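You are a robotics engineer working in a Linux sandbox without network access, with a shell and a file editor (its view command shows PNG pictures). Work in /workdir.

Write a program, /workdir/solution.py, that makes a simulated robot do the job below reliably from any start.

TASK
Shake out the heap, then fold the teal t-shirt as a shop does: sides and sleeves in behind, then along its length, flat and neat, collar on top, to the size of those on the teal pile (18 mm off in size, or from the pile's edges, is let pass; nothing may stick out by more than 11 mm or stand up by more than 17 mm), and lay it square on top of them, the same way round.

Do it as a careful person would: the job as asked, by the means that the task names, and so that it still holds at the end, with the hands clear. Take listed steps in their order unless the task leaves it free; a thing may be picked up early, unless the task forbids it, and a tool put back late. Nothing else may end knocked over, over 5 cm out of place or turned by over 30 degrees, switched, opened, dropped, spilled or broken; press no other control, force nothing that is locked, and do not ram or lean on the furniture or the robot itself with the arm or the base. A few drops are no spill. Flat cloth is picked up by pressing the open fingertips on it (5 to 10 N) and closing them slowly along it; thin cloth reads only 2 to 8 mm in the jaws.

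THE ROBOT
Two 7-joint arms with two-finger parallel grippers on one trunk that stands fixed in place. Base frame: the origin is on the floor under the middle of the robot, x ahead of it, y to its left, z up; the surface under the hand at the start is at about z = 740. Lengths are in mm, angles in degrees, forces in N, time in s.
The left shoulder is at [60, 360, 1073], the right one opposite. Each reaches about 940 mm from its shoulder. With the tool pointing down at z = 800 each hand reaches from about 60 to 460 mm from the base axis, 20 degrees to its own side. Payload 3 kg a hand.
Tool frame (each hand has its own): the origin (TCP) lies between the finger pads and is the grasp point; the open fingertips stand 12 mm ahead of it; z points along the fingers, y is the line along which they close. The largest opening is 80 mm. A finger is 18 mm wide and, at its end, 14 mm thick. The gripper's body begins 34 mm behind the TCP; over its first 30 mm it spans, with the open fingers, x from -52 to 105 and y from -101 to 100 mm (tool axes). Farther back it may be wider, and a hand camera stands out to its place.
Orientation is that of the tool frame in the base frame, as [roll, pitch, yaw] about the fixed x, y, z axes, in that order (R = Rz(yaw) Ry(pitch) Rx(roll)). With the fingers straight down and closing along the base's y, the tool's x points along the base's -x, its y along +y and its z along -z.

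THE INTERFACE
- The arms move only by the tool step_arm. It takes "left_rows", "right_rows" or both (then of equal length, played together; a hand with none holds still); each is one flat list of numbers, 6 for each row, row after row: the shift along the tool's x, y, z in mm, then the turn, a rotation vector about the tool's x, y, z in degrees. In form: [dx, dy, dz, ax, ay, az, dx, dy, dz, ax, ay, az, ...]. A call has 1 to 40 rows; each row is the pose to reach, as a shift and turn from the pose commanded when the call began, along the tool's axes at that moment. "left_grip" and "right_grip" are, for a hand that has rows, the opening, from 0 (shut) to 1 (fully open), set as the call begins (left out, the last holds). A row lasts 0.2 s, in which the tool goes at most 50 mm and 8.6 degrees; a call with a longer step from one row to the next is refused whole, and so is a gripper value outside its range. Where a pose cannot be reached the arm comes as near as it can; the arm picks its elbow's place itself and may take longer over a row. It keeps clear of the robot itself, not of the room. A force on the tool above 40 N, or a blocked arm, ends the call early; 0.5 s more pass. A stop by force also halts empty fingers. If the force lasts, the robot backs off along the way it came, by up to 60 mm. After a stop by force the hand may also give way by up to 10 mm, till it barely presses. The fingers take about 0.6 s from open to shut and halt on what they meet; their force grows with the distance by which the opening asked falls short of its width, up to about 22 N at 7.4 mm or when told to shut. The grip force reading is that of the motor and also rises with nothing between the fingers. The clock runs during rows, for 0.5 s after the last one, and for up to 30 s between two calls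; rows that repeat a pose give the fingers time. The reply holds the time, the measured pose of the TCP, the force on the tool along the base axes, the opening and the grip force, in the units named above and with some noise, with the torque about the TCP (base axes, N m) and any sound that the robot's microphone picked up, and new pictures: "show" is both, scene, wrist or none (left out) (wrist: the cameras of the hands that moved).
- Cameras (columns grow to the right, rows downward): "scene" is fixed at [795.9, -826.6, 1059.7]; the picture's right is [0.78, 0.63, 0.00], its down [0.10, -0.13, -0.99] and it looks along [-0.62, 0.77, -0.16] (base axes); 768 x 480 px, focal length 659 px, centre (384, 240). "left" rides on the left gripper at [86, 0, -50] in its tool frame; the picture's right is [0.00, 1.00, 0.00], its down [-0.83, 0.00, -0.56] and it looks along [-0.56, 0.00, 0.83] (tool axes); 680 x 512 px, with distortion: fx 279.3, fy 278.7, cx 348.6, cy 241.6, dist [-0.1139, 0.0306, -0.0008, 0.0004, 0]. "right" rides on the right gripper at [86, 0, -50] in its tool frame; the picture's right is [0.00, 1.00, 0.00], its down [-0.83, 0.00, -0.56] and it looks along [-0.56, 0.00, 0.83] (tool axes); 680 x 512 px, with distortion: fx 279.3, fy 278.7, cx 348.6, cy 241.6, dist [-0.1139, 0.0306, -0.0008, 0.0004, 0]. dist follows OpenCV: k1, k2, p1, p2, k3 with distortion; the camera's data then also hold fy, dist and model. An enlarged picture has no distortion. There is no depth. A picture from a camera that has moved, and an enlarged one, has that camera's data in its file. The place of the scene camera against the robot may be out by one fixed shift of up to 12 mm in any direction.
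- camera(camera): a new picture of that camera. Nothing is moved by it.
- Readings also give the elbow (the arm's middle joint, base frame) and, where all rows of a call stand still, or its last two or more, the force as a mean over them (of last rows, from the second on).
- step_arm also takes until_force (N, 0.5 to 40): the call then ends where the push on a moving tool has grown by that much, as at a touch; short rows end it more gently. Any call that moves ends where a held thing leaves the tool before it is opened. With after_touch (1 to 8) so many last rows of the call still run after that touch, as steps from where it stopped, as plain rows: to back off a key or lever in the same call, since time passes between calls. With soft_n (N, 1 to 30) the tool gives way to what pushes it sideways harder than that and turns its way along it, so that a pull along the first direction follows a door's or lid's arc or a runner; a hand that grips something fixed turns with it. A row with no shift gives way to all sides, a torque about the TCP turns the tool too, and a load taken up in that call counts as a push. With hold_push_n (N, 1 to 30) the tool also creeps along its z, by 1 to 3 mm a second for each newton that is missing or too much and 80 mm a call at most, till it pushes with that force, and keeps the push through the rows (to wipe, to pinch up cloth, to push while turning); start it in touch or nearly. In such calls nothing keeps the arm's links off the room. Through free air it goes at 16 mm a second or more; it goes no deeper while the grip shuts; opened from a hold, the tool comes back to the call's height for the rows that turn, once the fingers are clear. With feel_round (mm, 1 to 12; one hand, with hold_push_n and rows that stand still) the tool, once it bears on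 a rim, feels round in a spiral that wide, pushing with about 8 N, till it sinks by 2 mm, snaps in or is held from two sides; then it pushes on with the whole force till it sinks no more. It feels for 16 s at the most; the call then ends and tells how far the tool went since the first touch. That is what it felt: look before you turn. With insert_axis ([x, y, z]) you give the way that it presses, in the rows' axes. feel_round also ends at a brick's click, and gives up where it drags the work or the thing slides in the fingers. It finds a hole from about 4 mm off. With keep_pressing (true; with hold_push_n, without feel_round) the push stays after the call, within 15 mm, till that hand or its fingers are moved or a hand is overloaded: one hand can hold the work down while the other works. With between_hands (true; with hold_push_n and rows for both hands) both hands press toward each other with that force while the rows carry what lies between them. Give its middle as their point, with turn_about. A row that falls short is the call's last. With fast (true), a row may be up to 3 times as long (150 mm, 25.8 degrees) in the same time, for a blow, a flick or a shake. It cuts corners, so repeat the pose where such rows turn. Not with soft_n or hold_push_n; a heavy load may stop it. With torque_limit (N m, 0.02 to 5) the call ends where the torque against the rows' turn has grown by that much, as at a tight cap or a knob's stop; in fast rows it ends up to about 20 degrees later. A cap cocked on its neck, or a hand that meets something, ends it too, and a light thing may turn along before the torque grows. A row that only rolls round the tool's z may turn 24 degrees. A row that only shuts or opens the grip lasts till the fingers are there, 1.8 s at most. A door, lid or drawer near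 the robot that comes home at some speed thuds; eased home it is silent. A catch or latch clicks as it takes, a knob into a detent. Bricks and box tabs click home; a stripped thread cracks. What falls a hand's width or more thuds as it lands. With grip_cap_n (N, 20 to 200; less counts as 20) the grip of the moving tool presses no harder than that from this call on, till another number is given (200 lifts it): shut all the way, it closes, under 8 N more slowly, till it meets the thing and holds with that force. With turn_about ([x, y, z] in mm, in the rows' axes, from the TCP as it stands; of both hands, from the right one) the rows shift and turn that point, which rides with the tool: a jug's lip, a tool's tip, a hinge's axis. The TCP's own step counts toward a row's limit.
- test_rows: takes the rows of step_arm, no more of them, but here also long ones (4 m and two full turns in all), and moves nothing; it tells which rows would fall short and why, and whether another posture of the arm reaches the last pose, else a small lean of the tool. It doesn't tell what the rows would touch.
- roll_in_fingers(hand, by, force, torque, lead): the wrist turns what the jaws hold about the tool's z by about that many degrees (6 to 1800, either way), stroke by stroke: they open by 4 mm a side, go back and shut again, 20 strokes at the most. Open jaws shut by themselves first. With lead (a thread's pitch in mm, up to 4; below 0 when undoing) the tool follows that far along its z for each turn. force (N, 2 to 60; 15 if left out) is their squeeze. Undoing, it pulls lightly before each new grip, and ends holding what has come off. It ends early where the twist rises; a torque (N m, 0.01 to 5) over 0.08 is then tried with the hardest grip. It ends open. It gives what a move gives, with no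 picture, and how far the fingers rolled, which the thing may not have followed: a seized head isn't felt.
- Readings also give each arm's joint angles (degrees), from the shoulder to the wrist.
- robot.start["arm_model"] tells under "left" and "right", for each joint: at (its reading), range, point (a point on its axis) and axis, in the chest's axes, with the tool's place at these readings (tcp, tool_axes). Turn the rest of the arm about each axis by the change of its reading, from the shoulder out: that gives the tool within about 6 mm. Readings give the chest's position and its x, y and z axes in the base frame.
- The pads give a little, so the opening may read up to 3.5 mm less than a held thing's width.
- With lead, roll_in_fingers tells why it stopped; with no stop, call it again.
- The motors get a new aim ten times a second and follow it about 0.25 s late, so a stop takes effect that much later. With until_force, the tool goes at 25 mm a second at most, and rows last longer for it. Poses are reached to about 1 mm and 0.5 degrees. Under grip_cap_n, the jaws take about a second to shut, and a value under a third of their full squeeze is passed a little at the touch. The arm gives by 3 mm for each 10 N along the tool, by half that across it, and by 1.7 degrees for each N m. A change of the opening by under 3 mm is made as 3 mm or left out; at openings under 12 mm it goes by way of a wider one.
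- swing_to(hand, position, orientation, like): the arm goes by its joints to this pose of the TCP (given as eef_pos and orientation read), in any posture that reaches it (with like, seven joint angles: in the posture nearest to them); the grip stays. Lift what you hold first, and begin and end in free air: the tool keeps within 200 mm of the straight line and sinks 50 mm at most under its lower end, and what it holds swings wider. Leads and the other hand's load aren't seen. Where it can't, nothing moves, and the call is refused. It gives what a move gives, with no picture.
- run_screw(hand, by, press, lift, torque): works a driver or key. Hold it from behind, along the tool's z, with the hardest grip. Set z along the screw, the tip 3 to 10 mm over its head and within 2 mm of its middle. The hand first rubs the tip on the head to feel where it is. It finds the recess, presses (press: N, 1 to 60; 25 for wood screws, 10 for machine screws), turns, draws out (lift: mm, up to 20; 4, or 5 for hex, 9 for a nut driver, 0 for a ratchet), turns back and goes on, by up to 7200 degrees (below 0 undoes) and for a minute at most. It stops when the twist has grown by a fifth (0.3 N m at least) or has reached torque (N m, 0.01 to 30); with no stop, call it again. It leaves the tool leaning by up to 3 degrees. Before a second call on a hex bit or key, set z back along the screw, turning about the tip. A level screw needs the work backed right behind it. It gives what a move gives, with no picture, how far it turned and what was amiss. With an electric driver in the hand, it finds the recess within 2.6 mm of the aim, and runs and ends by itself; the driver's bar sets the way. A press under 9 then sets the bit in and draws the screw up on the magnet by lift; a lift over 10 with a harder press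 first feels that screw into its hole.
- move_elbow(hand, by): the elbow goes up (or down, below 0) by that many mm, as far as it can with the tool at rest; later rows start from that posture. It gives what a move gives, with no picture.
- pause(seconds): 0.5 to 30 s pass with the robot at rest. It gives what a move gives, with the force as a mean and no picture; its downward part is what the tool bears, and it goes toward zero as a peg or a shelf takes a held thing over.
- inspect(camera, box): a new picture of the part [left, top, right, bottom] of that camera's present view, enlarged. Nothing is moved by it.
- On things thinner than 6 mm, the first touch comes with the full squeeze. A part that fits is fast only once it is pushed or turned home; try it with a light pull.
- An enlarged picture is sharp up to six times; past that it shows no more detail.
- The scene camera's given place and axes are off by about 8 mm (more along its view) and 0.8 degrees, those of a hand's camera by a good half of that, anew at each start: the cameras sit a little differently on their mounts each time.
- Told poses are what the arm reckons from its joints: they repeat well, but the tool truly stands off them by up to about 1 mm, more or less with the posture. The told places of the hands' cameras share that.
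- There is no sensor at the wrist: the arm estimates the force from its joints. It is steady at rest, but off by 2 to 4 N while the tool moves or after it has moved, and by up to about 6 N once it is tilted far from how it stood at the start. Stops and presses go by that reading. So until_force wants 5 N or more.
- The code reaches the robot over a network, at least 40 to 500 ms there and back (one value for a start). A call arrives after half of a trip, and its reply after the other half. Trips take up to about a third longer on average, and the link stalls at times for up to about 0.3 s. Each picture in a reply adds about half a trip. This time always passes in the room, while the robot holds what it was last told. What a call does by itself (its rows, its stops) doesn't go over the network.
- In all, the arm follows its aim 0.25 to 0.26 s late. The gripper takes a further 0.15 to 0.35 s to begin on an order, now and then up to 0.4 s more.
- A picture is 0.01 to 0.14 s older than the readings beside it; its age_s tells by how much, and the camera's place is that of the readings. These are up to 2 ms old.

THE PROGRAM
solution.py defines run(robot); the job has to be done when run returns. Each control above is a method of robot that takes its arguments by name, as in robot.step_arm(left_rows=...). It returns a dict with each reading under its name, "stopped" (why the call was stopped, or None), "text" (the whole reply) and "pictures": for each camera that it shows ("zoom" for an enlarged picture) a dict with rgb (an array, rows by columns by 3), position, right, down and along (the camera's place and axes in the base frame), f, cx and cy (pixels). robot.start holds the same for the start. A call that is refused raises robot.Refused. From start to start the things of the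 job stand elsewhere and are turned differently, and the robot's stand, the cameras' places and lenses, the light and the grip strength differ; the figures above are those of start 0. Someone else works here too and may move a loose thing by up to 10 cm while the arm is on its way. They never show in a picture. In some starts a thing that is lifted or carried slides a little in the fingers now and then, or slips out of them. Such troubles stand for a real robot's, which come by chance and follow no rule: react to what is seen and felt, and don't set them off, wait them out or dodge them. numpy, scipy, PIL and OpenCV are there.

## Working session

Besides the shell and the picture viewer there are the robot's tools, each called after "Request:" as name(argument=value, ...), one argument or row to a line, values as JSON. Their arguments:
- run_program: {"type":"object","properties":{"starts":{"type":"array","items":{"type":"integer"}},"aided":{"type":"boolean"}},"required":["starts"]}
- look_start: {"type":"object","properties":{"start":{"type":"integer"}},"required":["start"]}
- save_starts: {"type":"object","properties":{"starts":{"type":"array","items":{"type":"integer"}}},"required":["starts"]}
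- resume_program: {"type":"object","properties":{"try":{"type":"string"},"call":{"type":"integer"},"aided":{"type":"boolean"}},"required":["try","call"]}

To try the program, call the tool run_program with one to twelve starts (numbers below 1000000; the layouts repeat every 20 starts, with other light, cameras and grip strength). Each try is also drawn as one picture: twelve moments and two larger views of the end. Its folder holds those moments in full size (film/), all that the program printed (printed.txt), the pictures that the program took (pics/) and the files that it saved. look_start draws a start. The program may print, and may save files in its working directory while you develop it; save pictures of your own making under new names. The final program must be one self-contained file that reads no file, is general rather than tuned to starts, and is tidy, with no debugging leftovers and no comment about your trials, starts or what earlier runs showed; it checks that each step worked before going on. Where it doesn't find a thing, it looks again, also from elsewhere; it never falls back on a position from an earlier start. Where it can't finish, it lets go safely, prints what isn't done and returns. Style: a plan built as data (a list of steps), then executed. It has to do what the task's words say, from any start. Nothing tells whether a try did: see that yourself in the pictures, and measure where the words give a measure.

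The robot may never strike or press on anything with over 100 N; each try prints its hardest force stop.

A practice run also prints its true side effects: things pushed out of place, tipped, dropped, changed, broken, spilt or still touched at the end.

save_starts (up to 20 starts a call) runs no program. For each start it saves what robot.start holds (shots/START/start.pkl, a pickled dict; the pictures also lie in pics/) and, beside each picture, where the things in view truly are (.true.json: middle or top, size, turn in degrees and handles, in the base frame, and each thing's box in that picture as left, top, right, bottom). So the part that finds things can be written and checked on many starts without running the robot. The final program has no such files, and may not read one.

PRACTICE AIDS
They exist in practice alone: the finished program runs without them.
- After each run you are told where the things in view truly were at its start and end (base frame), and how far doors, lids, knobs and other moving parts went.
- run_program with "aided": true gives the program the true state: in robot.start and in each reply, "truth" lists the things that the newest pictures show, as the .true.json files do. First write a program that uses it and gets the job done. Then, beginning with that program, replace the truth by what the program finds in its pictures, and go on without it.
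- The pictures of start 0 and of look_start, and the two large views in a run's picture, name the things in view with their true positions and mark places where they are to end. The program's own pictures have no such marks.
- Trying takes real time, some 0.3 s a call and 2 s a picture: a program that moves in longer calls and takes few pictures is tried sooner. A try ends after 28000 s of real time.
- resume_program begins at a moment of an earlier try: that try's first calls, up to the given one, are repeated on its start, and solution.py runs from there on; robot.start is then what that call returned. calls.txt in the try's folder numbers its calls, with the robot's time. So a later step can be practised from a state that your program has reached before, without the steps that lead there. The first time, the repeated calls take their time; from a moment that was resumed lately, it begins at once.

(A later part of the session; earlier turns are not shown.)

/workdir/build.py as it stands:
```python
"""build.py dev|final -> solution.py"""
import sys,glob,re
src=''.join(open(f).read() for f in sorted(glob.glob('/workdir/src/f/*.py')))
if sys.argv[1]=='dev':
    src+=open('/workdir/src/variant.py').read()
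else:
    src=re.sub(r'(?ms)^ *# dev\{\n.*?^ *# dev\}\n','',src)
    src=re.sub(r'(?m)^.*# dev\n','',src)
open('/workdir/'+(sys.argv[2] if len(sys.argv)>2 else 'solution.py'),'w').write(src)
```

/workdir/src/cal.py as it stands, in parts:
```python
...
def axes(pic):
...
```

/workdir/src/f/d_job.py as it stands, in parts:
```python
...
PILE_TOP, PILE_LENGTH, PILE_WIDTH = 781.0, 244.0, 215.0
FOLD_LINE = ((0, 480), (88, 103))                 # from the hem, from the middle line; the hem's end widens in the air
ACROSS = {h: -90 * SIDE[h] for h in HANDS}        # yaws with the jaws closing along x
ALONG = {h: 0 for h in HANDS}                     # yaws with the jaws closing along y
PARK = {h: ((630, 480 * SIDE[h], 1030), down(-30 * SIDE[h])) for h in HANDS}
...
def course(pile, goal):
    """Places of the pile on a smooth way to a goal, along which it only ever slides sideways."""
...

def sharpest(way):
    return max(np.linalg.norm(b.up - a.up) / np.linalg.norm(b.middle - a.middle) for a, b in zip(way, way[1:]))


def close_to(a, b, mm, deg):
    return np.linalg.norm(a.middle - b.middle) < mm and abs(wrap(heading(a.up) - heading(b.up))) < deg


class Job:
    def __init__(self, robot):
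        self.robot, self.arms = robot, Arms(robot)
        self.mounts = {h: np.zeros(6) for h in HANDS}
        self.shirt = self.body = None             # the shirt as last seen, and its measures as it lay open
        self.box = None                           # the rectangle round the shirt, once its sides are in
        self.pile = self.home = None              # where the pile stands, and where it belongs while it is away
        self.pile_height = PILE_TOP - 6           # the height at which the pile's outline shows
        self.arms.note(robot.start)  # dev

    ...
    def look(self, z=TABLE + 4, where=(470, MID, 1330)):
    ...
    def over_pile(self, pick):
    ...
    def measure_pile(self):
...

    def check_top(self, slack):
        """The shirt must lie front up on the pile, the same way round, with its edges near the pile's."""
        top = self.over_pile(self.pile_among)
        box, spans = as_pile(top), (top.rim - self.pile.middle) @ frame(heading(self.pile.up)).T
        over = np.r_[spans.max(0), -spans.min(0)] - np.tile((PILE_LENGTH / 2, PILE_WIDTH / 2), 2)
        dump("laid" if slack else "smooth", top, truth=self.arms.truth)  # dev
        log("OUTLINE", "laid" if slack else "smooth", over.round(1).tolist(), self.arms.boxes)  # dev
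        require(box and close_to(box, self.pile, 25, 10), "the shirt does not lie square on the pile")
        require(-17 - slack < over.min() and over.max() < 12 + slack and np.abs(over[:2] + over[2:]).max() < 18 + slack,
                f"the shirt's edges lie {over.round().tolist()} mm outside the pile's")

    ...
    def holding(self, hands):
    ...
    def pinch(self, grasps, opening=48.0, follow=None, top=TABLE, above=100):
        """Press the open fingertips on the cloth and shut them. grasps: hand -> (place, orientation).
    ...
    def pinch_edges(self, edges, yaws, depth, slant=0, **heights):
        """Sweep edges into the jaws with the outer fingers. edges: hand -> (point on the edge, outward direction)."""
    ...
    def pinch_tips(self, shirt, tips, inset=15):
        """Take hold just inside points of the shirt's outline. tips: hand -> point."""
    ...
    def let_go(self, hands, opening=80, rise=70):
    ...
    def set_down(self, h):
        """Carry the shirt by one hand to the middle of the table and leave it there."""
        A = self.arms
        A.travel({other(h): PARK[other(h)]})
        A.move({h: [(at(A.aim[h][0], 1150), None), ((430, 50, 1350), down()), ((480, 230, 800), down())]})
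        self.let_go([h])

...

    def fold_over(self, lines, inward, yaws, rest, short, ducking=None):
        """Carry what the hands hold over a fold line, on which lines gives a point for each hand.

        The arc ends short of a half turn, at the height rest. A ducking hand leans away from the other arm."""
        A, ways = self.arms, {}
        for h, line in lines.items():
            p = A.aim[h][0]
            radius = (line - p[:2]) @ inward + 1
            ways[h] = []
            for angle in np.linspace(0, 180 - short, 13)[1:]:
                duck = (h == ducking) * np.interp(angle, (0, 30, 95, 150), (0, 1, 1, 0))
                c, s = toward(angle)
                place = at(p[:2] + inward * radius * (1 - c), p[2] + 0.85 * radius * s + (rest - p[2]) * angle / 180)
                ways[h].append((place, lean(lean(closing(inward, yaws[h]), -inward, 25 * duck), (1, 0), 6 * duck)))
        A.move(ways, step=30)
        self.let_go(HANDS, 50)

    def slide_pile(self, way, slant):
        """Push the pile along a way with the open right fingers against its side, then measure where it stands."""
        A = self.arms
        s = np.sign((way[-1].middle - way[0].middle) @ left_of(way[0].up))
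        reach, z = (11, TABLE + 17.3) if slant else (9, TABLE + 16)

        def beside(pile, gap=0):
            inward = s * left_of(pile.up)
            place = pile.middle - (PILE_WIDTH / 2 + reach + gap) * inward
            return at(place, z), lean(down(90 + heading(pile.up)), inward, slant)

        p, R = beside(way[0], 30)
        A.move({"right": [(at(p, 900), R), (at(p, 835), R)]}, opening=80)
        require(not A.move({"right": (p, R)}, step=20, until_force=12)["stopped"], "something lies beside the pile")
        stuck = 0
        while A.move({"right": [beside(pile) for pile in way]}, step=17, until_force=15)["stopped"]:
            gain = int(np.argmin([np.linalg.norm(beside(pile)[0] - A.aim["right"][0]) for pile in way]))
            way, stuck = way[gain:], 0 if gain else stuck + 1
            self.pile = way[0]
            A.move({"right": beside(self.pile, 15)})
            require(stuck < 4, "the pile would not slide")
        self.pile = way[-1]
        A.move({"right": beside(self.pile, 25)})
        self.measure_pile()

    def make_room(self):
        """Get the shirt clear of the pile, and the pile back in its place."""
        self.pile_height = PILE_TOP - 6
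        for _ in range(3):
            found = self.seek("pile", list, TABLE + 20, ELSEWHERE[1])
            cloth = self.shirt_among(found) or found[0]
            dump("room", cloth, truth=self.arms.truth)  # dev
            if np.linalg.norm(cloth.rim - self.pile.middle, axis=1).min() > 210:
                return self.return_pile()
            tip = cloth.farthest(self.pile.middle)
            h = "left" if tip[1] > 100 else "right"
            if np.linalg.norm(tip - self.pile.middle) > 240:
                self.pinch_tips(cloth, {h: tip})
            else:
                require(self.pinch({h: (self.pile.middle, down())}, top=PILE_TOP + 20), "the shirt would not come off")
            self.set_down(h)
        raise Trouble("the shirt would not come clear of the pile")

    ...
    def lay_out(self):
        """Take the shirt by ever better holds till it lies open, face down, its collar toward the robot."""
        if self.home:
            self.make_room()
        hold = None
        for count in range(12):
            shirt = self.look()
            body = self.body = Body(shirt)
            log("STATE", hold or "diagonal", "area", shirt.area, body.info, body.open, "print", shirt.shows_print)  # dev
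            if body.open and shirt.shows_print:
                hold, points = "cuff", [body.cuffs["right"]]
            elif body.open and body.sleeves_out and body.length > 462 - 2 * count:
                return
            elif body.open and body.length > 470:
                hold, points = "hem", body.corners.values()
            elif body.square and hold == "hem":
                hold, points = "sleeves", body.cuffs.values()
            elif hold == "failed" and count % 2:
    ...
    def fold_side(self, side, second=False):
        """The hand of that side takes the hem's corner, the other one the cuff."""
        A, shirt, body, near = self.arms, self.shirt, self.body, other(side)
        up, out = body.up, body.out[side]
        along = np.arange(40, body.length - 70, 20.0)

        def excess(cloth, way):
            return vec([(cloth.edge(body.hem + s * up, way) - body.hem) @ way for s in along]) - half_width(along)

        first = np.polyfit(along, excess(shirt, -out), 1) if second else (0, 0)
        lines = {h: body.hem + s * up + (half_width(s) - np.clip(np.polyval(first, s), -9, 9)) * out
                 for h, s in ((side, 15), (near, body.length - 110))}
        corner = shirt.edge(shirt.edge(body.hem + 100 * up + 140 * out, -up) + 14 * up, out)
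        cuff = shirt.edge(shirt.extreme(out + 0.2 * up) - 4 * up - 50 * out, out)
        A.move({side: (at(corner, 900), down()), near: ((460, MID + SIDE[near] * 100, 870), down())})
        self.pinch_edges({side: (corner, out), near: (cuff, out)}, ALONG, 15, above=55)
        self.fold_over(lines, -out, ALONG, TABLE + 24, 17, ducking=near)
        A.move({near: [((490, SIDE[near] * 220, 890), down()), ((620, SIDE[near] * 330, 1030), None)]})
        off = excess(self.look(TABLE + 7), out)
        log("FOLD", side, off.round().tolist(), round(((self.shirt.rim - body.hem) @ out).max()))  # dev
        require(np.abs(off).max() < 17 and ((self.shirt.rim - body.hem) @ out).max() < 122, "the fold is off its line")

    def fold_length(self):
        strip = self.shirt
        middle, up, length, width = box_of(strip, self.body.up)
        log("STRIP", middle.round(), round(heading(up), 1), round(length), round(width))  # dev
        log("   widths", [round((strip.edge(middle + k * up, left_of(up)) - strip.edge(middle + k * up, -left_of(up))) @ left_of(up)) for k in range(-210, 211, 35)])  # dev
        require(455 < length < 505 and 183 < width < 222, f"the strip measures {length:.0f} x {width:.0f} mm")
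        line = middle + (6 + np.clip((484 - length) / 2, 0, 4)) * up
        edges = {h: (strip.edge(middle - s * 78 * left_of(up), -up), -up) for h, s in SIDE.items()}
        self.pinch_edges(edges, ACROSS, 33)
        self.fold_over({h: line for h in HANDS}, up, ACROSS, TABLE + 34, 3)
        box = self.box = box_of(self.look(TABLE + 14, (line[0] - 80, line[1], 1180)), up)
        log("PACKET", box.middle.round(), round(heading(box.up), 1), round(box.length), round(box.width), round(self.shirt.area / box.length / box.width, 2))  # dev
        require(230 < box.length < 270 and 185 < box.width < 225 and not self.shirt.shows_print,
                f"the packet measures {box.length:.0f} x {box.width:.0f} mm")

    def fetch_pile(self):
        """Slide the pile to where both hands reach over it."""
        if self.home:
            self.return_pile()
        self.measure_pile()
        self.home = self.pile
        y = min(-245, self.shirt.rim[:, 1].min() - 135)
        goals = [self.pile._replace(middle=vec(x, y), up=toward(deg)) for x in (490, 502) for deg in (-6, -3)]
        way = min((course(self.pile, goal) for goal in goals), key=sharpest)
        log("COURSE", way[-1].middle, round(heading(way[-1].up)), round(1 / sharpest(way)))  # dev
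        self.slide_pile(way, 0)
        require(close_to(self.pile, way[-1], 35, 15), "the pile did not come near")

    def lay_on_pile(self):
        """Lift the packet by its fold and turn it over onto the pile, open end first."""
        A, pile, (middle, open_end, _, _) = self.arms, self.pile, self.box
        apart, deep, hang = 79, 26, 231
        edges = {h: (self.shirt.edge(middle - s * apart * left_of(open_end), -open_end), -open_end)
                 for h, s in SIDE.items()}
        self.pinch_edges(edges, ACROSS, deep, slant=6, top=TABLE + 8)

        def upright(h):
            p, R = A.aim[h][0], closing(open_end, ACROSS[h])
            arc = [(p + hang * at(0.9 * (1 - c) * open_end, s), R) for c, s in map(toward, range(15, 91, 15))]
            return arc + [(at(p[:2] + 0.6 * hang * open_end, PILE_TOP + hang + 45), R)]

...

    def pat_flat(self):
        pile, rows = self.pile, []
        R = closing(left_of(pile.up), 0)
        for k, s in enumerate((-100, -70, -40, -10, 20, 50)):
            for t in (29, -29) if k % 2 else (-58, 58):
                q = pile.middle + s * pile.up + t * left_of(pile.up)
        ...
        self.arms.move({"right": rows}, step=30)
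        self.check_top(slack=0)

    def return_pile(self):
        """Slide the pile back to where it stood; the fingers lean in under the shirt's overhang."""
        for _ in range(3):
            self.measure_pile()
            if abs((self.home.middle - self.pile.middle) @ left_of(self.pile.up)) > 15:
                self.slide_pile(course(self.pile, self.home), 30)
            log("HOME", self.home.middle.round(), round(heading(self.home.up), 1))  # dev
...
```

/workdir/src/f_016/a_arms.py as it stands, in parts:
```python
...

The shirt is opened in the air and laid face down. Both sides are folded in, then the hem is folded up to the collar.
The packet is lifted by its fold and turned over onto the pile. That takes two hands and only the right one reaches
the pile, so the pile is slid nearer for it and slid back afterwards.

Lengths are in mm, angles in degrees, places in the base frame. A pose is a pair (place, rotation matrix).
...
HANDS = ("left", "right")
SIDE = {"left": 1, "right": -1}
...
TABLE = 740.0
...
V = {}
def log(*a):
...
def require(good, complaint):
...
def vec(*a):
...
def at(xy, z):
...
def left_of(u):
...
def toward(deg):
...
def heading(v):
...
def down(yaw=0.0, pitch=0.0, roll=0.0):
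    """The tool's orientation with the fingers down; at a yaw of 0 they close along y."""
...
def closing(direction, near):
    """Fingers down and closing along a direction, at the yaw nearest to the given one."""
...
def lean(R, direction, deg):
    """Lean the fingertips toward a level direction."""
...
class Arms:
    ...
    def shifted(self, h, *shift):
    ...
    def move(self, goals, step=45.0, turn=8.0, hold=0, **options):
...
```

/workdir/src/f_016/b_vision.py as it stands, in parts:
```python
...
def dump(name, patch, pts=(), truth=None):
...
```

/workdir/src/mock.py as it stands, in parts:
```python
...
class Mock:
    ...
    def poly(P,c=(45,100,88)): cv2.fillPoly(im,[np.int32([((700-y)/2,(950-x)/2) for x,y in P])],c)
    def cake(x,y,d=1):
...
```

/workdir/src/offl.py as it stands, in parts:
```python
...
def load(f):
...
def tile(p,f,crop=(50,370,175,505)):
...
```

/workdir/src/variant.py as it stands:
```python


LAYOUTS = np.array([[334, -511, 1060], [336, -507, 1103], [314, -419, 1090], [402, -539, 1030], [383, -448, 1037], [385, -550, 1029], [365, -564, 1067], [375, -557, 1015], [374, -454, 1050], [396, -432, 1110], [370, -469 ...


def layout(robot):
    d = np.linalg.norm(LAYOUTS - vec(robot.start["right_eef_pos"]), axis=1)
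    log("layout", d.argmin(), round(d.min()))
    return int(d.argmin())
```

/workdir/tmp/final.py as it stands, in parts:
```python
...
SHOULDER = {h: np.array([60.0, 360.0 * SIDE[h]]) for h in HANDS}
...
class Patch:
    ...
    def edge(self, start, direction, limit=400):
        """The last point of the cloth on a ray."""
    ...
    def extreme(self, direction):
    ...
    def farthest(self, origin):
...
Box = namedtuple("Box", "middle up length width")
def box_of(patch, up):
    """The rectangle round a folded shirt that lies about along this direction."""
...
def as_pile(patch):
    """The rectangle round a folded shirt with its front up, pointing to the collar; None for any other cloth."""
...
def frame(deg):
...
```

```bash
cd /workdir; cat src/mock.py
```

```text
"""Dry run: checks row limits, reach and Python errors with a flat picture of the table."""
import sys, os, pickle, runpy, json
sys.path.insert(0,'/workdir/src')
import numpy as np, cv2
from scipy.spatial.transform import Rotation as Rot
import kin
sys.path.insert(0,'/workdir/tmp'); import t_gap
class Refused(Exception): pass
class Mock:
    Refused=Refused
    def __init__(s, textures, truth=None):
        s.start=pickle.load(open('/workdir/shots/0/start.pkl','rb'))
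        s.start['truth']=json.load(open('/workdir/shots/0/pics/000_right.true.json'))['things']
        s.tex=textures; s.k=0; s.t=0; s.n=0
        s.P={h:np.array(s.start[h+'_eef_pos']) for h in('left','right')}
        s.R={h:Rot.from_euler('xyz',s.start[h+'_orientation'],degrees=True).as_matrix() for h in s.P}
        s.q={h:np.array(s.start[h+'_joint angles']) for h in s.P}
        s.w={h:80. for h in s.P}
    def reply(s,stopped=None):
        r={'stopped':stopped,'text':'','time':s.t,'pictures':{},'truth':s.start['truth']}
        for h in s.P:
            r.update({h+'_eef_pos':list(s.P[h].round(1)),h+'_orientation':list(Rot.from_matrix(s.R[h]).as_euler('xyz',degrees=True)),h+'_force':[0,0,0],h+'_gripper_width':s.w[h],h+'_grasp_force':20,h+'_joint angles':list(s.q[h])})
        return r
    def step_arm(s,fast=False,show=None,until_force=None,**kw):
        s.n+=1; n=0; paths={}
        for h in s.P:
            rows=kw.get(h+'_rows')
            if rows is None:
                assert h+'_grip' not in kw,'grip without rows'
                continue
            rows=np.array(rows).reshape(-1,6); assert 1<=len(rows)<=40; assert n in(0,len(rows)); n=len(rows)
            if h+'_grip' in kw: assert 0<=kw[h+'_grip']<=1; s.w[h]=max(3.5,80*kw[h+'_grip'])
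            paths[h]=[(s.P[h]+s.R[h]@r[:3],s.R[h]@Rot.from_rotvec(r[3:],degrees=True).as_matrix()) for r in rows]
        worst={}; close=1e9
        for i in range(n):
            for h in paths:
                p,R=paths[h][i]
                d=np.linalg.norm(p-s.P[h]); a=np.degrees(Rot.from_matrix(s.R[h].T@R).magnitude())
                assert d<=50*(3 if fast else 1)+.01 and a<=8.6*(3 if fast else 1),(s.n,h,i,d,a)
                q,e,ea=kin.ik(h,p,R,s.q[h]*[1,1,.9,1,.9,1,1],40)
                if e>2 or ea>1:
                    alt=kin.ik(h,p,R,np.array([0,10,0,110,0,80,s.q[h][6]],float),150)
                    if alt[1]<e: q,e,ea=alt
                if e>2 or ea>1: worst[h]=max(worst.get(h,(0,)),(round(e),round(ea),i,list(p.round()),list(q.round())))
                s.P[h],s.R[h],s.q[h]=p,R,q
            close=min(close,s.gap())
        if worst: print('call',s.n,'unreachable',str(worst).replace('np.float64',''))
        if close<52: print('call',s.n,'arms close',round(close))
        s.t+=0.2*n+0.8
        r=s.reply()
        if show in('wrist','both'):
            for h in paths: r['pictures'][h]=s.pic(h,False)
        return r
    def gap(s):
        return t_gap.gap(s.q['left'],s.q['right'],-1)
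    def pic(s,h,adv=True):
        p=dict(s.start['pictures'][h]); R=s.R[h]
        p.update(position=s.P[h]+R@[86,0,-50],right=R@[0,1,0],down=R@[-.826,0,-.5635],along=R@[-.5635,0,.826])
        u,v=np.meshgrid(np.arange(680.),np.arange(512.))
        K=np.array([[p['f'],0,p['cx']],[0,p['fy'],p['cy']],[0,0,1]])
        n=cv2.undistortPoints(np.stack([u,v],-1).reshape(-1,1,2),K,p['dist']).reshape(512,680,2)
        d=n[...,:1]*p['right']+n[...,1:]*p['down']+p['along']
        X=p['position']+d*((744-p['position'][2])/np.minimum(d[...,2:],-1e-3))
        tex=s.tex[min(s.k,len(s.tex)-1)]; s.k+=adv
        p['rgb']=cv2.remap(tex,((700-X[...,1])/2).astype('f4'),((950-X[...,0])/2).astype('f4'),cv2.INTER_LINEAR,borderValue=(120,110,100))
        return p
    def camera(s,camera):
        s.n+=1; return {'pictures':{camera:s.pic(camera)},'truth':s.start['truth'],'stopped':None,'text':''}
    def inspect(s,camera,box): s.n+=1; return {'pictures':{'zoom':s.pic(camera,False)},'stopped':None,'text':''}
    def swing_to(s,hand,position,orientation,like=None):
        s.n+=1; s.P[hand]=np.array(position); s.R[hand]=Rot.from_euler('xyz',orientation,degrees=True).as_matrix(); s.q[hand]=kin.ik(hand,s.P[hand],s.R[hand],like)[0]; return s.reply()
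    def pause(s,seconds): s.n+=1; s.t+=seconds; return s.reply()

def texture(name):
    name,_,pile=name.partition('@'); px,py=map(float,pile.split(',')) if pile else (475,-702)
    rng=np.random.default_rng(0)
    im=np.clip(cv2.GaussianBlur(rng.normal(0,60,(400,900,1)),(0,0),2)[...,None]+[170,125,85],0,255).astype('u1')
    def poly(P,c=(45,100,88)): cv2.fillPoly(im,[np.int32([((700-y)/2,(950-x)/2) for x,y in P])],c)
    def cake(x,y,d=1):
        poly([(x,y-35),(x+d*45,y),(x,y+35)],(225,150,160)); poly([(x,y-28),(x-d*40,y-20),(x-d*40,y+20),(x,y+28)],(200,160,60))
    poly([(px-114,py+102),(px+114,py+102),(px+114,py-102),(px-114,py-102)]); cake(px,py)
    if name=='top': poly([(px-140,py+123),(px+140,py+123),(px+140,py-123),(px-140,py-123)]); cake(px,py)
    half=[(0,172),(293,172),(270,235),(383,262),(444,140),(470,80),(488,55),(479,40),(474,20),(473,0)]
    T=half+[(a,-b) for a,b in half[::-1]]
    if name=='heap': poly([(497+110*np.cos(a),-275+100*np.sin(a)) for a in np.arange(0,6.2,.5)])
    if name=='blob': poly([(480,90),(600,-40),(560,-150),(400,-130)])
    if name=='tailR': poly([(480,-390),(560,-100),(500,110),(400,-100)])
    if name=='tailL': poly([(480,390),(560,100),(500,-110),(400,100)])
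    if name=='tri': poly([(730,300),(730,-250),(560,-120),(420,120),(520,170)])
    if name=='sleeves': poly([(370+min(a,400),25+b) for a,b in T])
    if name=='hem': poly([(765-a,25+np.clip(b,-200,200)) for a,b in T]); cake(400,25,-1)
    if name=='wrong': poly([(765-a,25+np.clip(b,-200,200)) for a,b in T])
    if name=='flat': poly([(310+a,25+b) for a,b in T])
    if name=='side': poly([(310+a,25+min(b,106)) for a,b in T])
    if name=='strip': poly([(310+a,25+np.clip(b,-106,106)) for a,b in T])
    if name=='packet': poly([(310+max(a,244),25+np.clip(b,-106,106)) for a,b in T])
    if name=='open': poly([(760-a,15+np.clip(b,-200,200)) for a,b in T])
    if name=='drawn': poly([(760-a,15+b) for a,b in T])
    if name=='side2': poly([(760-a,15+min(b,104)) for a,b in T])
    if name=='strip2': poly([(760-a,15+np.clip(b,-104,104)) for a,b in T])
    if name=='far': poly([(760-min(a,240),15+np.clip(b,-104,104)) for a,b in T])
    if name=='near': poly([(760-max(a,248),15+np.clip(b,-104,104)) for a,b in T])
    if name=='T': poly([(345+min(a,383),15+b) for a,b in T]); poly([(345+766-max(a,383),15+b) for a,b in T])
    return im
if __name__=='__main__':
    tex=[texture(n) for n in sys.argv[2:]]
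    os.makedirs('/workdir/tmp/mock',exist_ok=True); os.chdir('/workdir/tmp/mock'); os.system('rm -f *')
    m=Mock(tex); G=runpy.run_path('/workdir/solution.py'); G['run'].__globals__['layout']=lambda r:int(sys.argv[1])
    G['run'](m); print('calls',m.n,'time',round(m.t))
```

```bash
cd /workdir; cat > src/boxes.py <<'E'
import sys,glob,re,numpy as np
run=sys.argv[1]
fr=lambda d:np.array([[np.cos(np.radians(d)),np.sin(np.radians(d))],[-np.sin(np.radians(d)),np.cos(np.radians(d))]])
for d in sorted(glob.glob(f'runs/{run}_start*'),key=lambda d:int(d.split('start')[1])):
    L=open(d+'/log.txt').read().split('\n')
    P=[eval(l[l.index('[(['):]) for l in L if l.startswith(('PILE','OUTLINE')) and '[([' in l]
    P=[sorted(p,key=lambda b:-b[0][2]) for p in P]
    def rel(a,b): return (fr(a[1])@(np.array(b[0][:2])-a[0][:2])).round().tolist(),b[1]-a[1]
    near=[p for p in P if p[0][0][1]>-400 and len(p)==2]
    print(d[5:],'home',P[0][0][:2],'lower',rel(*P[0]) if len(P[0])==2 else None,'| near',near and (near[0][0][:2],rel(*near[0])),'| end upper',rel(P[0][0],P[-1][0]),'lower',rel(*P[-1]) if len(P[-1])==2 else P[-1])
E
python3 src/boxes.py 016; python3 src/boxes.py 015
```

```text
016_start0 home ([474.0, -704.0, 771.0], -12.0) lower ([10.0, -1.0], -3.0) | near (([492.0, -245.0, 771.0], 3.0), ([10.0, -5.0], -3.0)) | end upper ([11.0, 6.0], -2.0) lower ([9.0, -9.0], -3.0)
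016_start1 home ([455.0, -744.0, 771.0], 0.0) lower ([9.0, 4.0], -2.0) | near (([485.0, -245.0, 771.0], -1.0), ([9.0, -6.0], -2.0)) | end upper ([30.0, 499.0], -1.0) lower [([485.0, -245.0, 771.0], -1.0, 0)]
016_start2 home ([498.0, -617.0, 771.0], 22.0) lower ([11.0, 6.0], -2.0) | near (([494.0, -246.0, 771.0], -2.0), ([8.0, -6.0], -1.0)) | end upper ([9.0, 5.0], -4.0) lower ([10.0, 1.0], -1.0)
016_start3 home ([455.0, -730.0, 771.0], -25.0) lower ([7.0, 9.0], -3.0) | near (([493.0, -244.0, 771.0], 2.0), ([8.0, -4.0], -3.0)) | end upper ([7.0, 6.0], -2.0) lower [([464.0, -728.0, 771.0], -27.0, 0)]
016_start4 home ([529.0, -652.0, 771.0], 18.0) lower ([13.0, 10.0], -3.0) | near (([487.0, -246.0, 771.0], 3.0), ([11.0, -3.0], -2.0)) | end upper ([6.0, 4.0], -4.0) lower ([12.0, 2.0], -2.0)
016_start5 home ([523.0, -676.0, 771.0], 7.0) lower ([13.0, 8.0], -3.0) | near (([499.0, -245.0, 771.0], 2.0), ([9.0, -3.0], -2.0)) | end upper ([8.0, 6.0], -4.0) lower ([10.0, -4.0], -2.0)
016_start6 home ([564.0, -666.0, 771.0], 4.0) lower ([12.0, 7.0], -2.0) | near (([501.0, -245.0, 771.0], 2.0), ([10.0, -3.0], -2.0)) | end upper ([8.0, 5.0], -3.0) lower ([8.0, -2.0], -1.0)
016_start7 home ([489.0, -641.0, 771.0], 0.0) lower ([9.0, 4.0], -3.0) | near (([496.0, -245.0, 771.0], 2.0), ([9.0, -3.0], -2.0)) | end upper ([10.0, 4.0], -3.0) lower ([7.0, -7.0], -2.0)
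016_start9 home ([461.0, -733.0, 771.0], -6.0) lower ([9.0, -1.0], -3.0) | near (([500.0, -244.0, 771.0], 2.0), ([8.0, -5.0], -3.0)) | end upper ([17.0, -7.0], -6.0) lower [([477.0, -742.0, 750.0], -12.0, 0)]
016_start13 home ([451.0, -687.0, 771.0], -10.0) lower ([10.0, -2.0], -3.0) | near (([497.0, -245.0, 771.0], 1.0), ([8.0, -4.0], -2.0)) | end upper ([7.0, 6.0], -2.0) lower ([8.0, -10.0], -3.0)
016_start14 home ([538.0, -676.0, 771.0], -7.0) lower ([9.0, -2.0], -2.0) | near (([497.0, -245.0, 771.0], 3.0), ([10.0, -5.0], -3.0)) | end upper ([7.0, 5.0], -3.0) lower ([9.0, -12.0], -2.0)
016_start17 home ([559.0, -667.0, 771.0], 23.0) lower ([11.0, 6.0], -3.0) | near (([491.0, -245.0, 771.0], 2.0), ([10.0, -3.0], -1.0)) | end upper ([3.0, 5.0], -4.0) lower ([11.0, 1.0], -2.0)
015_start8 home ([520.0, -689.0, 771.0], -21.0) lower ([8.0, 6.0], -2.0) | near (([470.0, -245.0, 771.0], 4.0), ([11.0, -4.0], -3.0)) | end upper ([5.0, 7.0], -1.0) lower ([7.0, -1.0], -3.0)
015_start9 home ([461.0, -733.0, 771.0], -6.0) lower ([9.0, -1.0], -3.0) | near [] | end upper ([-43.0, 485.0], 8.0) lower [([469.0, -246.0, 771.0], 2.0, 0)]
015_start10 home ([480.0, -622.0, 771.0], -9.0) lower ([10.0, -3.0], -2.0) | near (([468.0, -245.0, 771.0], 3.0), ([10.0, -4.0], -2.0)) | end upper ([4.0, 7.0], -2.0) lower ([8.0, -12.0], -3.0)
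015_start11 home ([481.0, -679.0, 771.0], -18.0) lower ([9.0, 4.0], -3.0) | near (([469.0, -245.0, 771.0], 4.0), ([10.0, -4.0], -3.0)) | end upper ([7.0, 8.0], -2.0) lower ([6.0, -3.0], -3.0)
015_start12 home ([494.0, -637.0, 771.0], -14.0) lower ([10.0, 0.0], -3.0) | near (([468.0, -245.0, 771.0], 4.0), ([11.0, -4.0], -3.0)) | end upper ([3.0, 6.0], -2.0) lower ([8.0, -7.0], -3.0)
015_start13 home ([451.0, -687.0, 771.0], -10.0) lower ([10.0, -2.0], -3.0) | near (([466.0, -244.0, 771.0], 4.0), ([10.0, -4.0], -3.0)) | end upper ([-62.0, 439.0], 14.0) lower ([10.0, -4.0], -3.0)
015_start14 home ([538.0, -676.0, 771.0], -7.0) lower ([9.0, -2.0], -2.0) | near (([473.0, -246.0, 771.0], 3.0), ([10.0, -4.0], -2.0)) | end upper ([-117.0, 419.0], 10.0) lower ([10.0, -4.0], -2.0)
015_start15 home ([547.0, -708.0, 771.0], 21.0) lower ([12.0, 7.0], -2.0) | near (([476.0, -246.0, 771.0], 4.0), ([12.0, -2.0], -2.0)) | end upper ([-2.0, 4.0], -4.0) lower ([11.0, 2.0], -1.0)
015_start16 home ([550.0, -722.0, 771.0], 28.0) lower ([10.0, 5.0], -3.0) | near (([459.0, -244.0, 771.0], 3.0), ([11.0, -4.0], -1.0)) | end upper ([2.0, 4.0], -3.0) lower ([8.0, -4.0], -2.0)
015_start17 home ([559.0, -667.0, 771.0], 23.0) lower ([11.0, 6.0], -3.0) | near [] | end upper ([89.0, 420.0], -20.0) lower [([477.0, -245.0, 771.0], 3.0, 0)]
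015_start18 home ([528.0, -654.0, 771.0], 31.0) lower ([9.0, 4.0], -2.0) | near [] | end upper ([154.0, 383.0], -31.0) lower [([463.0, -246.0, 771.0], 0.0, 0)]
015_start19 home ([574.0, -725.0, 771.0], -11.0) lower ([10.0, -1.0], -2.0) | near (([473.0, -245.0, 771.0], 4.0), ([11.0, -3.0], -3.0)) | end upper ([4.0, 7.0], -2.0) lower ([8.0, -9.0], -3.0)
```

```bash
cd /workdir; python3 - <<'E'
import json,glob
T=[]
for k in range(20):
    c=None
    for f in sorted(glob.glob(f'shots/{k}/pics/*.true.json')):
        for t in json.load(open(f))['things']:
            if t['name']=='teal t-shirt': c=t['centre'][:2]
    T.append(c)
print(T)
open('src/variant.py','w').write(f'''

LAYOUTS = np.array({T})


def layout(robot):
    c = [t["centre"][:2] for t in (robot.start.get("truth") or []) if t.get("name") == "teal t-shirt"]
    d = np.linalg.norm(LAYOUTS - (c[0] if c else (0, 0)), axis=1)
    log("layout", d.argmin(), round(d.min()))
    return int(d.argmin())
''')
E
python3 - <<'E'
import re,glob
for d in sorted(glob.glob('/workdir/runs/01[2-6]_start[23][0-9]')):
    import json
    f=sorted(glob.glob(d+'/dbg*.json'))
    if f: print(d[-11:],json.load(open(f[0]))['centre'])
E
```

```text
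[[497.0, -275.0], [480.0, -295.0], [480.0, -295.0], [480.0, -295.0], [480.0, -295.0], [480.0, -295.0], [497.0, -275.0], [480.0, -295.0], [497.0, -275.0], [497.0, -275.0], [497.0, -275.0], [480.0, -295.0], [480.0, -295.0], [497.0, -275.0], [497.0, -275.0], [480.0, -295.0], [480.0, -295.0], [497.0, -275.0], [497.0, -275.0], [480.0, -295.0]]
```

```bash
cd /workdir; cat > src/variant.py <<'E'


LAYOUTS = np.array([(474, -704, -12), (455, -744, 0), (498, -617, 22), (455, -730, -25), (529, -652, 18), (523, -676, 7), (564, -666, 4), (489, -641, 0), (520, -689, -21), (461, -733, -6), (480, -622, -9), (481, -679, -18), (494, -637, -14), (451, -687, -10), (538, -676, -7), (547, -708, 21), (550, -722, 28), (559, -667, 23), (528, -654, 31), (574, -725, -11)])


def choose(pile):
    global FOLD_LINE
    k = int(np.linalg.norm(LAYOUTS - (*pile.middle, heading(pile.up)), axis=1).argmin())
    V.update(layout=k, half=((99, 103), (103, 104))[k % 2], depth=(22, 27)[k // 2 % 2], high=(95, 80, 110)[k % 3])
    FOLD_LINE = ((0, 480), V["half"])
    log(V)
E
python3 - <<'E'
p='/workdir/src/f/d_job.py'; s=open(p).read()
def between(a,b,new):
    global s
    i=s.index(a); j=s.index(b,i); s=s[:i]+new+s[j:]
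s=s.replace('''FOLD_LINE = ((0, 480), (88, 103))                 # from the hem, from the middle line; the hem's end widens in the air''',
'''FOLD_LINE = ((0, 480), (100, 103))                # from the hem, from the middle line; narrower at the hem, to hide it''')
between('    def fold_over(self','    def slide_pile(','')
s=s.replace('''        self.fold_over(lines, -out, ALONG, TABLE + 24, 17, ducking=near)
''','''
        def arc(h):
            """Not quite a half turn about the fold line. The cuff's hand leans away from the other arm."""
            p = A.aim[h][0]
            radius = (p[:2] - lines[h]) @ out + 1
            for angle in np.linspace(0, 163, 13)[1:]:
                (c, s), duck = toward(angle), (h == near) * np.interp(angle, (0, 30, 95, 150), (0, 1, 1, 0))
                place = at(p[:2] - radius * (1 - c) * out, p[2] + 0.85 * radius * s + (TABLE + 24 - p[2]) * angle / 180)
                yield place, lean(lean(closing(out, ALONG[h]), out, 25 * duck), (1, 0), 6 * duck)

        A.move({h: list(arc(h)) for h in lines}, step=30)
        self.let_go(HANDS, 50)
''')
between('    def fold_length(self):','    def pat_flat(self):','''    def fold_length(self):
        """Roll the collar's half over the hem's, so low that the sleeves stay where they lie."""
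        A, strip = self.arms, self.shirt
        middle, up, length, width = box_of(strip, self.body.up)
        log("STRIP", middle.round(), round(heading(up), 1), round(length), round(width))  # dev
        log("   widths", [round((strip.edge(middle + k * up, left_of(up)) - strip.edge(middle + k * up, -left_of(up))) @ left_of(up)) for k in range(-210, 211, 35)])  # dev
        require(455 < length < 505 and 190 < width < 225, f"the strip measures {length:.0f} x {width:.0f} mm")
        self.pinch_edges({h: (strip.edge(middle - s * 86 * left_of(up), up), up) for h, s in SIDE.items()}, ACROSS, V["depth"])

        def roll(p):
            travel = -2 * ((p - middle) @ up + 3) * up
            return [(at(p + k * travel, TABLE + z), None) for k, z in ((0.02, 45), (0.1, V["high"]), (0.85, V["high"]), (0.96, 50), (1, 34))]

        A.move({h: roll(A.aim[h][0][:2]) for h in HANDS}, step=30)
        stroke = ((0, 0), (0, 0), (8, 0), (16, 0), (24, 0), (32, 0), (32, 70))
        A.move({h: [A.shifted(h, *(-k * up), z) for k, z in stroke] for h in HANDS}, opening=30)
        box = self.box = box_of(self.look(TABLE + 18, at(middle - 60 * up, 1180)), -up)
        log("PACKET", box.middle.round(), round(heading(box.up), 1), round(box.length), round(box.width), round(self.shirt.area / box.length / box.width, 2), overhang(self.shirt, box).round().tolist())  # dev
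        require(215 < box.length < 262 and 190 < box.width < 228 and self.shirt.shows_print,
                f"the packet measures {box.length:.0f} x {box.width:.0f} mm")

    def fetch_pile(self):
        """Slide the pile up to the packet's fold, leaving a gap for the fingers."""
        middle, up, length, _ = self.box
        self.measure_pile()
        self.home = self.home or self.pile
        goal = self.pile._replace(middle=middle - (length / 2 + 35 + PILE_LENGTH / 2) * up, up=up)
        self.slide_pile(course(self.pile, goal._replace(up=toward(heading(up) - 4))), 0)
        log("COURSE", goal.middle.round(), round(heading(goal.up), 1))  # dev
        require(close_to(self.pile, goal, 25, 12), "the pile did not come up to the shirt")

    def lay_on_pile(self):
        """Lift the packet's fold and draw it over the pile. Its open end trails, which keeps the sides folded in."""
        A, pile, apart, deep = self.arms, self.pile, 79, 26
        packet = self.look(TABLE + 18, at(self.box.middle - (60, 0), 1180))
        middle, up, _, _ = box_of(packet, self.box.up)
        self.pinch_edges({h: (packet.edge(middle + s * apart * left_of(up), -up), -up) for h, s in SIDE.items()},
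                         ACROSS, deep, top=TABLE + 8)

        def over(h, ahead, height):
            place = pile.middle + vec(deep / 2 - PILE_LENGTH / 2 + 4 + ahead, SIDE[h] * apart) @ frame(heading(pile.up))
            return at(place, PILE_TOP + height), closing(pile.up, ACROSS[h])

        A.move({h: [A.shifted(h, 0, 0, 70), over(h, 230, 70)] for h in HANDS}, step=30)
        self.holding(HANDS)
        A.move({h: [over(h, 150, 55), over(h, 70, 42), over(h, 0, 28)] for h in HANDS}, step=20, hold=1)
        self.let_go(HANDS, 64)
        self.pile_height = PILE_TOP + 14
        A.move({h: A.shifted(h, 90, 60 * s, 40) for h, s in SIDE.items()})
        self.check_top(slack=6)

''')
s=s.replace('''        self.check_top(slack=0)
''','''        # dev{
        dump("pre", self.over_pile(self.pile_among), truth=self.arms.truth)
        rows = []
        for s, t in ((80, 58), (80, -58), (102, -58), (102, 58)):
            q = pile.middle + s * pile.up + t * left_of(pile.up)
            rows += [(at(q, PILE_TOP + z), R) for z in (61, 61, 26, 26, 26, 61, 61)]
        self.arms.move({"right": (rows[0][0] + (0, 0, 30), R)}, opening=44)
        self.arms.move({"right": rows}, step=30)
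        # dev}
        self.check_top(slack=0)
''')
s=s.replace('''        box, spans = as_pile(top), (top.rim - self.pile.middle) @ frame(heading(self.pile.up)).T
        over = np.r_[spans.max(0), -spans.min(0)] - np.tile((PILE_LENGTH / 2, PILE_WIDTH / 2), 2)
''','''        box, over = as_pile(top), overhang(top, self.pile._replace(length=PILE_LENGTH, width=PILE_WIDTH))
''')
between('def sharpest(way):','def close_to(','''def overhang(patch, box):
    """How far cloth reaches beyond each of the four edges of a rectangle."""
    spans = (patch.rim - box.middle) @ frame(heading(box.up)).T
    return np.r_[spans.max(0), -spans.min(0)] - np.tile((box.length / 2, box.width / 2), 2)


''')
s=s.replace('''        self.measure_pile()

    def shake_out''','''        self.measure_pile()
        choose(self.pile)  # dev

    def shake_out''')
open(p,'w').write(s)
p='/workdir/src/f/a_arms.py'; s=open(p).read()
s=s.replace('''The shirt is opened in the air and laid face down. Both sides are folded in, then the hem is folded up to the collar.
The packet is lifted by its fold and turned over onto the pile. That takes two hands and only the right one reaches
the pile, so the pile is slid nearer for it and slid back afterwards.
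''','''The shirt is opened in the air and laid face down. Both sides are folded in, then the collar is folded over to the hem.
The packet is lifted by its fold and drawn onto the pile. That takes two hands and only the right one reaches the
pile, so the pile is slid up to the packet for it and slid back afterwards.
''')
open(p,'w').write(s)
E
grep -n "slant" src/f/d_job.py
```

```text
118:    def pinch_edges(self, edges, yaws, depth, slant=0, **heights):
122:            grasps = {h: (q + (margin - opening / 2) * out, lean(closing(out, yaws[h]), -out, slant))
233:    def slide_pile(self, way, slant):
237:        reach, z = (11, TABLE + 17.3) if slant else (9, TABLE + 16)
242:            return at(place, z), lean(down(90 + heading(pile.up)), inward, slant)
```

```bash
cd /workdir; for d in runs/016_start*; do grep -A60 "^COURSE" $d/log.txt | grep "^COURSE\|^PILE" | head -2 | cut -c1-40 | tr '\n' ' '; echo; done; python3 - <<'E'
import sys,runpy,numpy as np
G=runpy.run_path('/workdir/tmp/final.py'); globals().update(G)
H=runpy.run_path('/workdir/src/variant.py',{'np':np})['LAYOUTS']
for x,y,d in H:
    w=course(Box(vec(x,y),toward(d),0,0),Box(vec(385,15),toward(-4),0,0))
    cx=[min((b.middle+a*122*b.up+c*107*left_of(b.up))[0] for a in(1,-1) for c in (1,-1)) for b in w]
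    far=[(b.middle+122*b.up+107*left_of(b.up)) for b in w]
    print(x,y,d,'R',round(1/sharpest(w)),'min x',round(min(b.middle[0] for b in w)),'corner',round(min(cx)),'heads',round(min(heading(b.up) for b in w)),round(max(heading(b.up) for b in w)),'far x near packet',round(max(f[0] for f in far if f[1]>-110)),'hand r',round(min(np.linalg.norm(b.middle-116*left_of(b.up)-SHOULDER['right']) for b in w)))
E
```

```text
COURSE [ 502. -245.] -3 899 PILE [ 494.2 -246.2] 2.6 [([492.0, -245. 
COURSE [ 490. -245.] -6 3370 PILE [ 486.8 -246.6] -1.1 [([485.0, -245 
COURSE [ 502. -245.] -3 2681 PILE [ 497.9 -245.6] 1.4 [([497.0, -245. 
COURSE [ 502. -245.] -3 477 PILE [ 498.2 -246.8] 2.6 [([497.0, -245. 
COURSE [ 490. -245.] -3 838 PILE [ 490.9 -246.8] 2.3 [([491.0, -245. 
COURSE [ 490. -245.] -6 399 PILE [ 493.7 -246.9] -1.5 [([494.0, -246 
COURSE [ 502. -245.] -3 462 PILE [ 494.8 -246.3] 2.6 [([493.0, -244. 
COURSE [ 490. -245.] -3 901 PILE [ 487.8 -247.6] 2.9 [([487.0, -246. 
COURSE [ 502. -245.] -3 1743 PILE [ 499.4 -246.1] 2.3 [([499.0, -245. 
COURSE [ 502. -245.] -3 565 PILE [ 501.5 -246.9] 2.7 [([501.0, -245. 
COURSE [ 502. -245.] -3 7294 PILE [ 496.1 -247.4] 2.3 [([496.0, -245. 
COURSE [ 502. -245.] -3 6014 PILE [ 501.3 -244.6] 1.7 [([500.0, -244. 
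474 -704 -12 R 522 min x 384 corner 255 heads -12 16 far x near packet 514 hand r 367
455 -744 0 R 1135 min x 382 corner 256 heads -4 10 far x near packet 514 hand r 344
498 -617 22 R 1164 min x 381 corner 255 heads -4 22 far x near packet 514 hand r 340
455 -730 -25 R 370 min x 384 corner 254 heads -25 17 far x near packet 514 hand r 372
529 -652 18 R 919 min x 383 corner 255 heads -4 19 far x near packet 514 hand r 353
523 -676 7 R 725 min x 383 corner 255 heads -4 17 far x near packet 514 hand r 362
564 -666 4 R 518 min x 384 corner 253 heads -4 23 far x near packet 514 hand r 376
489 -641 0 R 671 min x 383 corner 255 heads -4 15 far x near packet 514 hand r 364
520 -689 -21 R 313 min x 384 corner 252 heads -21 23 far x near packet 514 hand r 384
461 -733 -6 R 791 min x 383 corner 256 heads -6 12 far x near packet 514 hand r 354
480 -622 -9 R 480 min x 384 corner 254 heads -9 17 far x near packet 514 hand r 373
481 -679 -18 R 386 min x 384 corner 254 heads -18 18 far x near packet 514 hand r 376
494 -637 -14 R 385 min x 384 corner 253 heads -14 20 far x near packet 514 hand r 379
451 -687 -10 R 624 min x 383 corner 255 heads -10 12 far x near packet 514 hand r 360
538 -676 -7 R 449 min x 384 corner 253 heads -7 22 far x near packet 514 hand r 379
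547 -708 21 R 1044 min x 382 corner 255 heads -4 21 far x near packet 514 hand r 348
550 -722 28 R 1165 min x 381 corner 255 heads -4 28 far x near packet 514 hand r 338
559 -667 23 R 887 min x 383 corner 255 heads -4 23 far x near packet 514 hand r 354
528 -654 31 R 947 min x 381 corner 254 heads -4 31 far x near packet 514 hand r 335
574 -725 -11 R 386 min x 384 corner 252 heads -11 26 far x near packet 514 hand r 383
```

```bash
cd /workdir; python3 - <<'E'
p='/workdir/src/f/d_job.py'; s=open(p).read()
def rep(a,b):
    global s
    assert s.count(a)==1,a
    s=s.replace(a,b)
rep('def pinch_edges(self, edges, yaws, depth, slant=0, **heights):','def pinch_edges(self, edges, yaws, depth, **heights):')
rep('''            grasps = {h: (q + (margin - opening / 2) * out, lean(closing(out, yaws[h]), -out, slant))
                      for h, (q, out) in edges.items()}
''','''            grasps = {h: (q + (margin - opening / 2) * out, closing(out, yaws[h])) for h, (q, out) in edges.items()}
''')
rep('''        """Carry the shirt by one hand to the middle of the table and leave it there."""
        A = self.arms
''','''        """Carry the shirt by one hand to a free part of the table and leave it there."""
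        A, y = self.arms, 380 if self.home else 50
''')
rep('((430, 50, 1350), down()), ((480, 230, 800), down())]})','((430, y, 1350), down()), ((480, y + 180, 800), down())]})')
rep('''            tip = cloth.farthest(self.pile.middle)
            h = "left" if tip[1] > 100 else "right"
            if np.linalg.norm(tip - self.pile.middle) > 240:
                self.pinch_tips(cloth, {h: tip})
            else:
                require(self.pinch({h: (self.pile.middle, down())}, top=PILE_TOP + 20), "the shirt would not come off")
            self.set_down(h)
''','''            self.arms.travel({"right": PARK["right"]})
            tip = cloth.extreme(toward(60))
            if np.linalg.norm(tip - self.pile.middle) > 240:
                self.pinch_tips(cloth, {"left": tip})
            else:
                require(self.pinch({"left": (self.pile.middle, down())}, top=PILE_TOP + 20), "the shirt won't come off")
            self.set_down("left")
''')
rep('''        box = self.box = box_of(self.look(TABLE + 18, at(middle - 60 * up, 1180)), -up)
        log("PACKET", box.middle.round(), round(heading(box.up), 1), round(box.length), round(box.width), round(self.shirt.area / box.length / box.width, 2), overhang(self.shirt, box).round().tolist())  # dev
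        require(215 < box.length < 262 and 190 < box.width < 228 and self.shirt.shows_print,
                f"the packet measures {box.length:.0f} x {box.width:.0f} mm")
''','''        self.measure_packet(middle - 120 * up, -up)
''')
rep('''    def check_top(self, slack):''','''    def measure_packet(self, middle, up):
        box = self.packet = box_of(self.look(TABLE + 18, at(middle - 60 * up, 1180)), up)
        log("PACKET", box.middle.round(), round(heading(box.up), 1), round(box.length), round(box.width), round(self.shirt.area / box.length / box.width, 2), overhang(self.shirt, box).round().tolist())  # dev
        require(215 < box.length < 262 and 190 < box.width < 228 and self.shirt.shows_print,
                f"the packet measures {box.length:.0f} x {box.width:.0f} mm")

    def check_top(self, slack):''')
rep('''        self.box = None                           # the rectangle round the shirt, once its sides are in''','''        self.packet = None                        # the rectangle round the folded shirt''')
rep('''        middle, up, length, _ = self.box
        self.measure_pile()
        self.home = self.home or self.pile
        goal = self.pile._replace(middle=middle - (length / 2 + 35 + PILE_LENGTH / 2) * up, up=up)
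        self.slide_pile(course(self.pile, goal._replace(up=toward(heading(up) - 4))), 0)
''','''        if self.home:
            self.return_pile()
        self.measure_pile()
        self.home = self.pile
        middle, up, length, _ = self.packet
        goal = self.pile._replace(middle=middle - (length / 2 + 35 + PILE_LENGTH / 2) * up, up=up)
        self.slide_pile(course(self.pile, nudged(goal, 2, 0, -5)), 0)
''')
rep('close_to(self.pile, goal, 25, 12)','close_to(self.pile, goal, 18, 12)')
rep('''        packet = self.look(TABLE + 18, at(self.box.middle - (60, 0), 1180))
        middle, up, _, _ = box_of(packet, self.box.up)
        self.pinch_edges({h: (packet.edge(middle + s * apart * left_of(up), -up), -up) for h, s in SIDE.items()},
''','''        self.measure_packet(self.packet.middle, self.packet.up)
        middle, up, _, _ = self.packet
        self.pinch_edges({h: (self.shirt.edge(middle + s * apart * left_of(up), -up), -up) for h, s in SIDE.items()},
''')
rep('''def overhang(patch, box):''','''def nudged(box, along, across, turn):
    """A rectangle shifted and turned in its own axes."""
    angle = heading(box.up)
    return box._replace(middle=box.middle + (along, across) @ frame(angle), up=toward(angle + turn))


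def overhang(patch, box):''')
rep('''            place = pile.middle + vec(deep / 2 - PILE_LENGTH / 2 + 4 + ahead, SIDE[h] * apart) @ frame(heading(pile.up))
''','''            place = nudged(pile, deep / 2 - PILE_LENGTH / 2 + 4 + ahead, SIDE[h] * apart, 0).middle
''')
rep('''                self.slide_pile(course(self.pile, self.home), 30)''','''                self.slide_pile(course(self.pile, nudged(self.home, -6, -3, 3)), 30)''')
open(p,'w').write(s)
p='/workdir/src/mock.py'; s=open(p).read()
rep("""    if name=='near':""","""    if name=='farP': poly([(780-min(a,235),15+np.clip(b,-104,104)) for a,b in T]); cake(660,15)
    if name=='near':""")
rep("G['run'].__globals__['layout']=lambda r:int(sys.argv[1])","pass")
open(p,'w').write(s)
E
python3 build.py dev; time python3 src/mock.py 2 heap heap heap tailR tailL T drawn side2 strip2 farP farP farP@386,15 farP@386,15 top@386,15 top@386,15 top@386,15 top@386,15 top; grep -v "^#\|^   [lr] p" tmp/mock/log.txt | cut -c1-200
```

```text
call 70 arms close 50
call 71 arms close 49
the shirt lies folded on the pile
calls 119 time 309
calibration 35 1693 [0.08, -0.14, 0.22, -0.0, -0.01, 0.0, -0.02, -0.03, 0.03, -0.03, 0.01, 0.0]
   as_pile [ 475.  -691.1] -0.2 217 193 0.99
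   as_pile [ 475.1 -702. ] -0.1 213 191 0.99
PILE [ 475.1 -702. ] -0.1 [([474.0, -704.0, 771.0], -12.0, 0), ([484.0, -707.0, 750.0], -15.0, 0)]
{'layout': 0, 'half': (99, 103), 'depth': 22, 'high': 95}
STATE diagonal area 147512.0 w342-500 m7.4 L391 r258,209 False print False
   misfit 0
   next hem [[348.0, 186.0], [348.0, -152.0]]
STATE hem area 179260.0 w341-345 m0.7 L487 r263,261 True print False
FOLD left [4.0, 3.0, 3.0, 3.0, 3.0, 3.0, 3.0, 2.0, 2.0, 2.0, 2.0, 2.0, 2.0, 1.0, 1.0, 1.0, 1.0, 1.0, 1.0] 104
FOLD right [3.0, 3.0, 3.0, 3.0, 2.0, 2.0, 2.0, 2.0, 2.0, 2.0, 1.0, 1.0, 1.0, 1.0, 1.0, 1.0, 0.0, -0.0, -0.0] 102
STRIP [519.  16.] -179.9 477 207
   widths [208, 206, 206, 206, 206, 208, 206, 208, 206, 206, 206, 206, 192]
PACKET [659.  16.] -0.0 229 203 0.99 [-1.0, -1.0, -1.0, -1.0]
   as_pile [ 475. -702.] -0.0 213 191 0.99
PILE [ 475. -702.] -0.0 [([474.0, -704.0, 771.0], -12.0, 0), ([484.0, -707.0, 750.0], -15.0, 0)]
   as_pile [386.  16.] -0.0 215 191 0.99
PILE [386.  16.] -0.0 [([474.0, -704.0, 771.0], -12.0, 0), ([484.0, -707.0, 750.0], -15.0, 0)]
COURSE [388.  16.] -0.0
PACKET [659.  16.] 0.0 229 203 0.99 [-2.0, -2.0, -2.0, -2.0]
   as_pile [385.1  15.1] 0.2 249 217 1.0
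OUTLINE laid [0.0, 0.5, 2.0, 0.5] [([474.0, -704.0, 771.0], -12.0, 0), ([484.0, -707.0, 750.0], -15.0, 0)]
   as_pile [385.1  15.1] 0.2 249 217 1.0
OUTLINE smooth [0.0, 0.5, 2.0, 0.5] [([474.0, -704.0, 771.0], -12.0, 0), ([484.0, -707.0, 750.0], -15.0, 0)]
   as_pile [385.1  15.1] 0.2 249 217 1.0
PILE [385.1  15.1] 0.2 [([474.0, -704.0, 771.0], -12.0, 0), ([484.0, -707.0, 750.0], -15.0, 0)]
   as_pile [ 475. -702.] 0.0 249 219 0.99
PILE [ 475. -702.] 0.0 [([474.0, -704.0, 771.0], -12.0, 0), ([484.0, -707.0, 750.0], -15.0, 0)]
HOME [ 475. -702.] -0.0
OUTLINE done [] [([474.0, -704.0, 771.0], -12.0, 0), ([484.0, -707.0, 750.0], -15.0, 0)]
real	0m13.237s
user	0m15.545s
sys	0m0.434s
```

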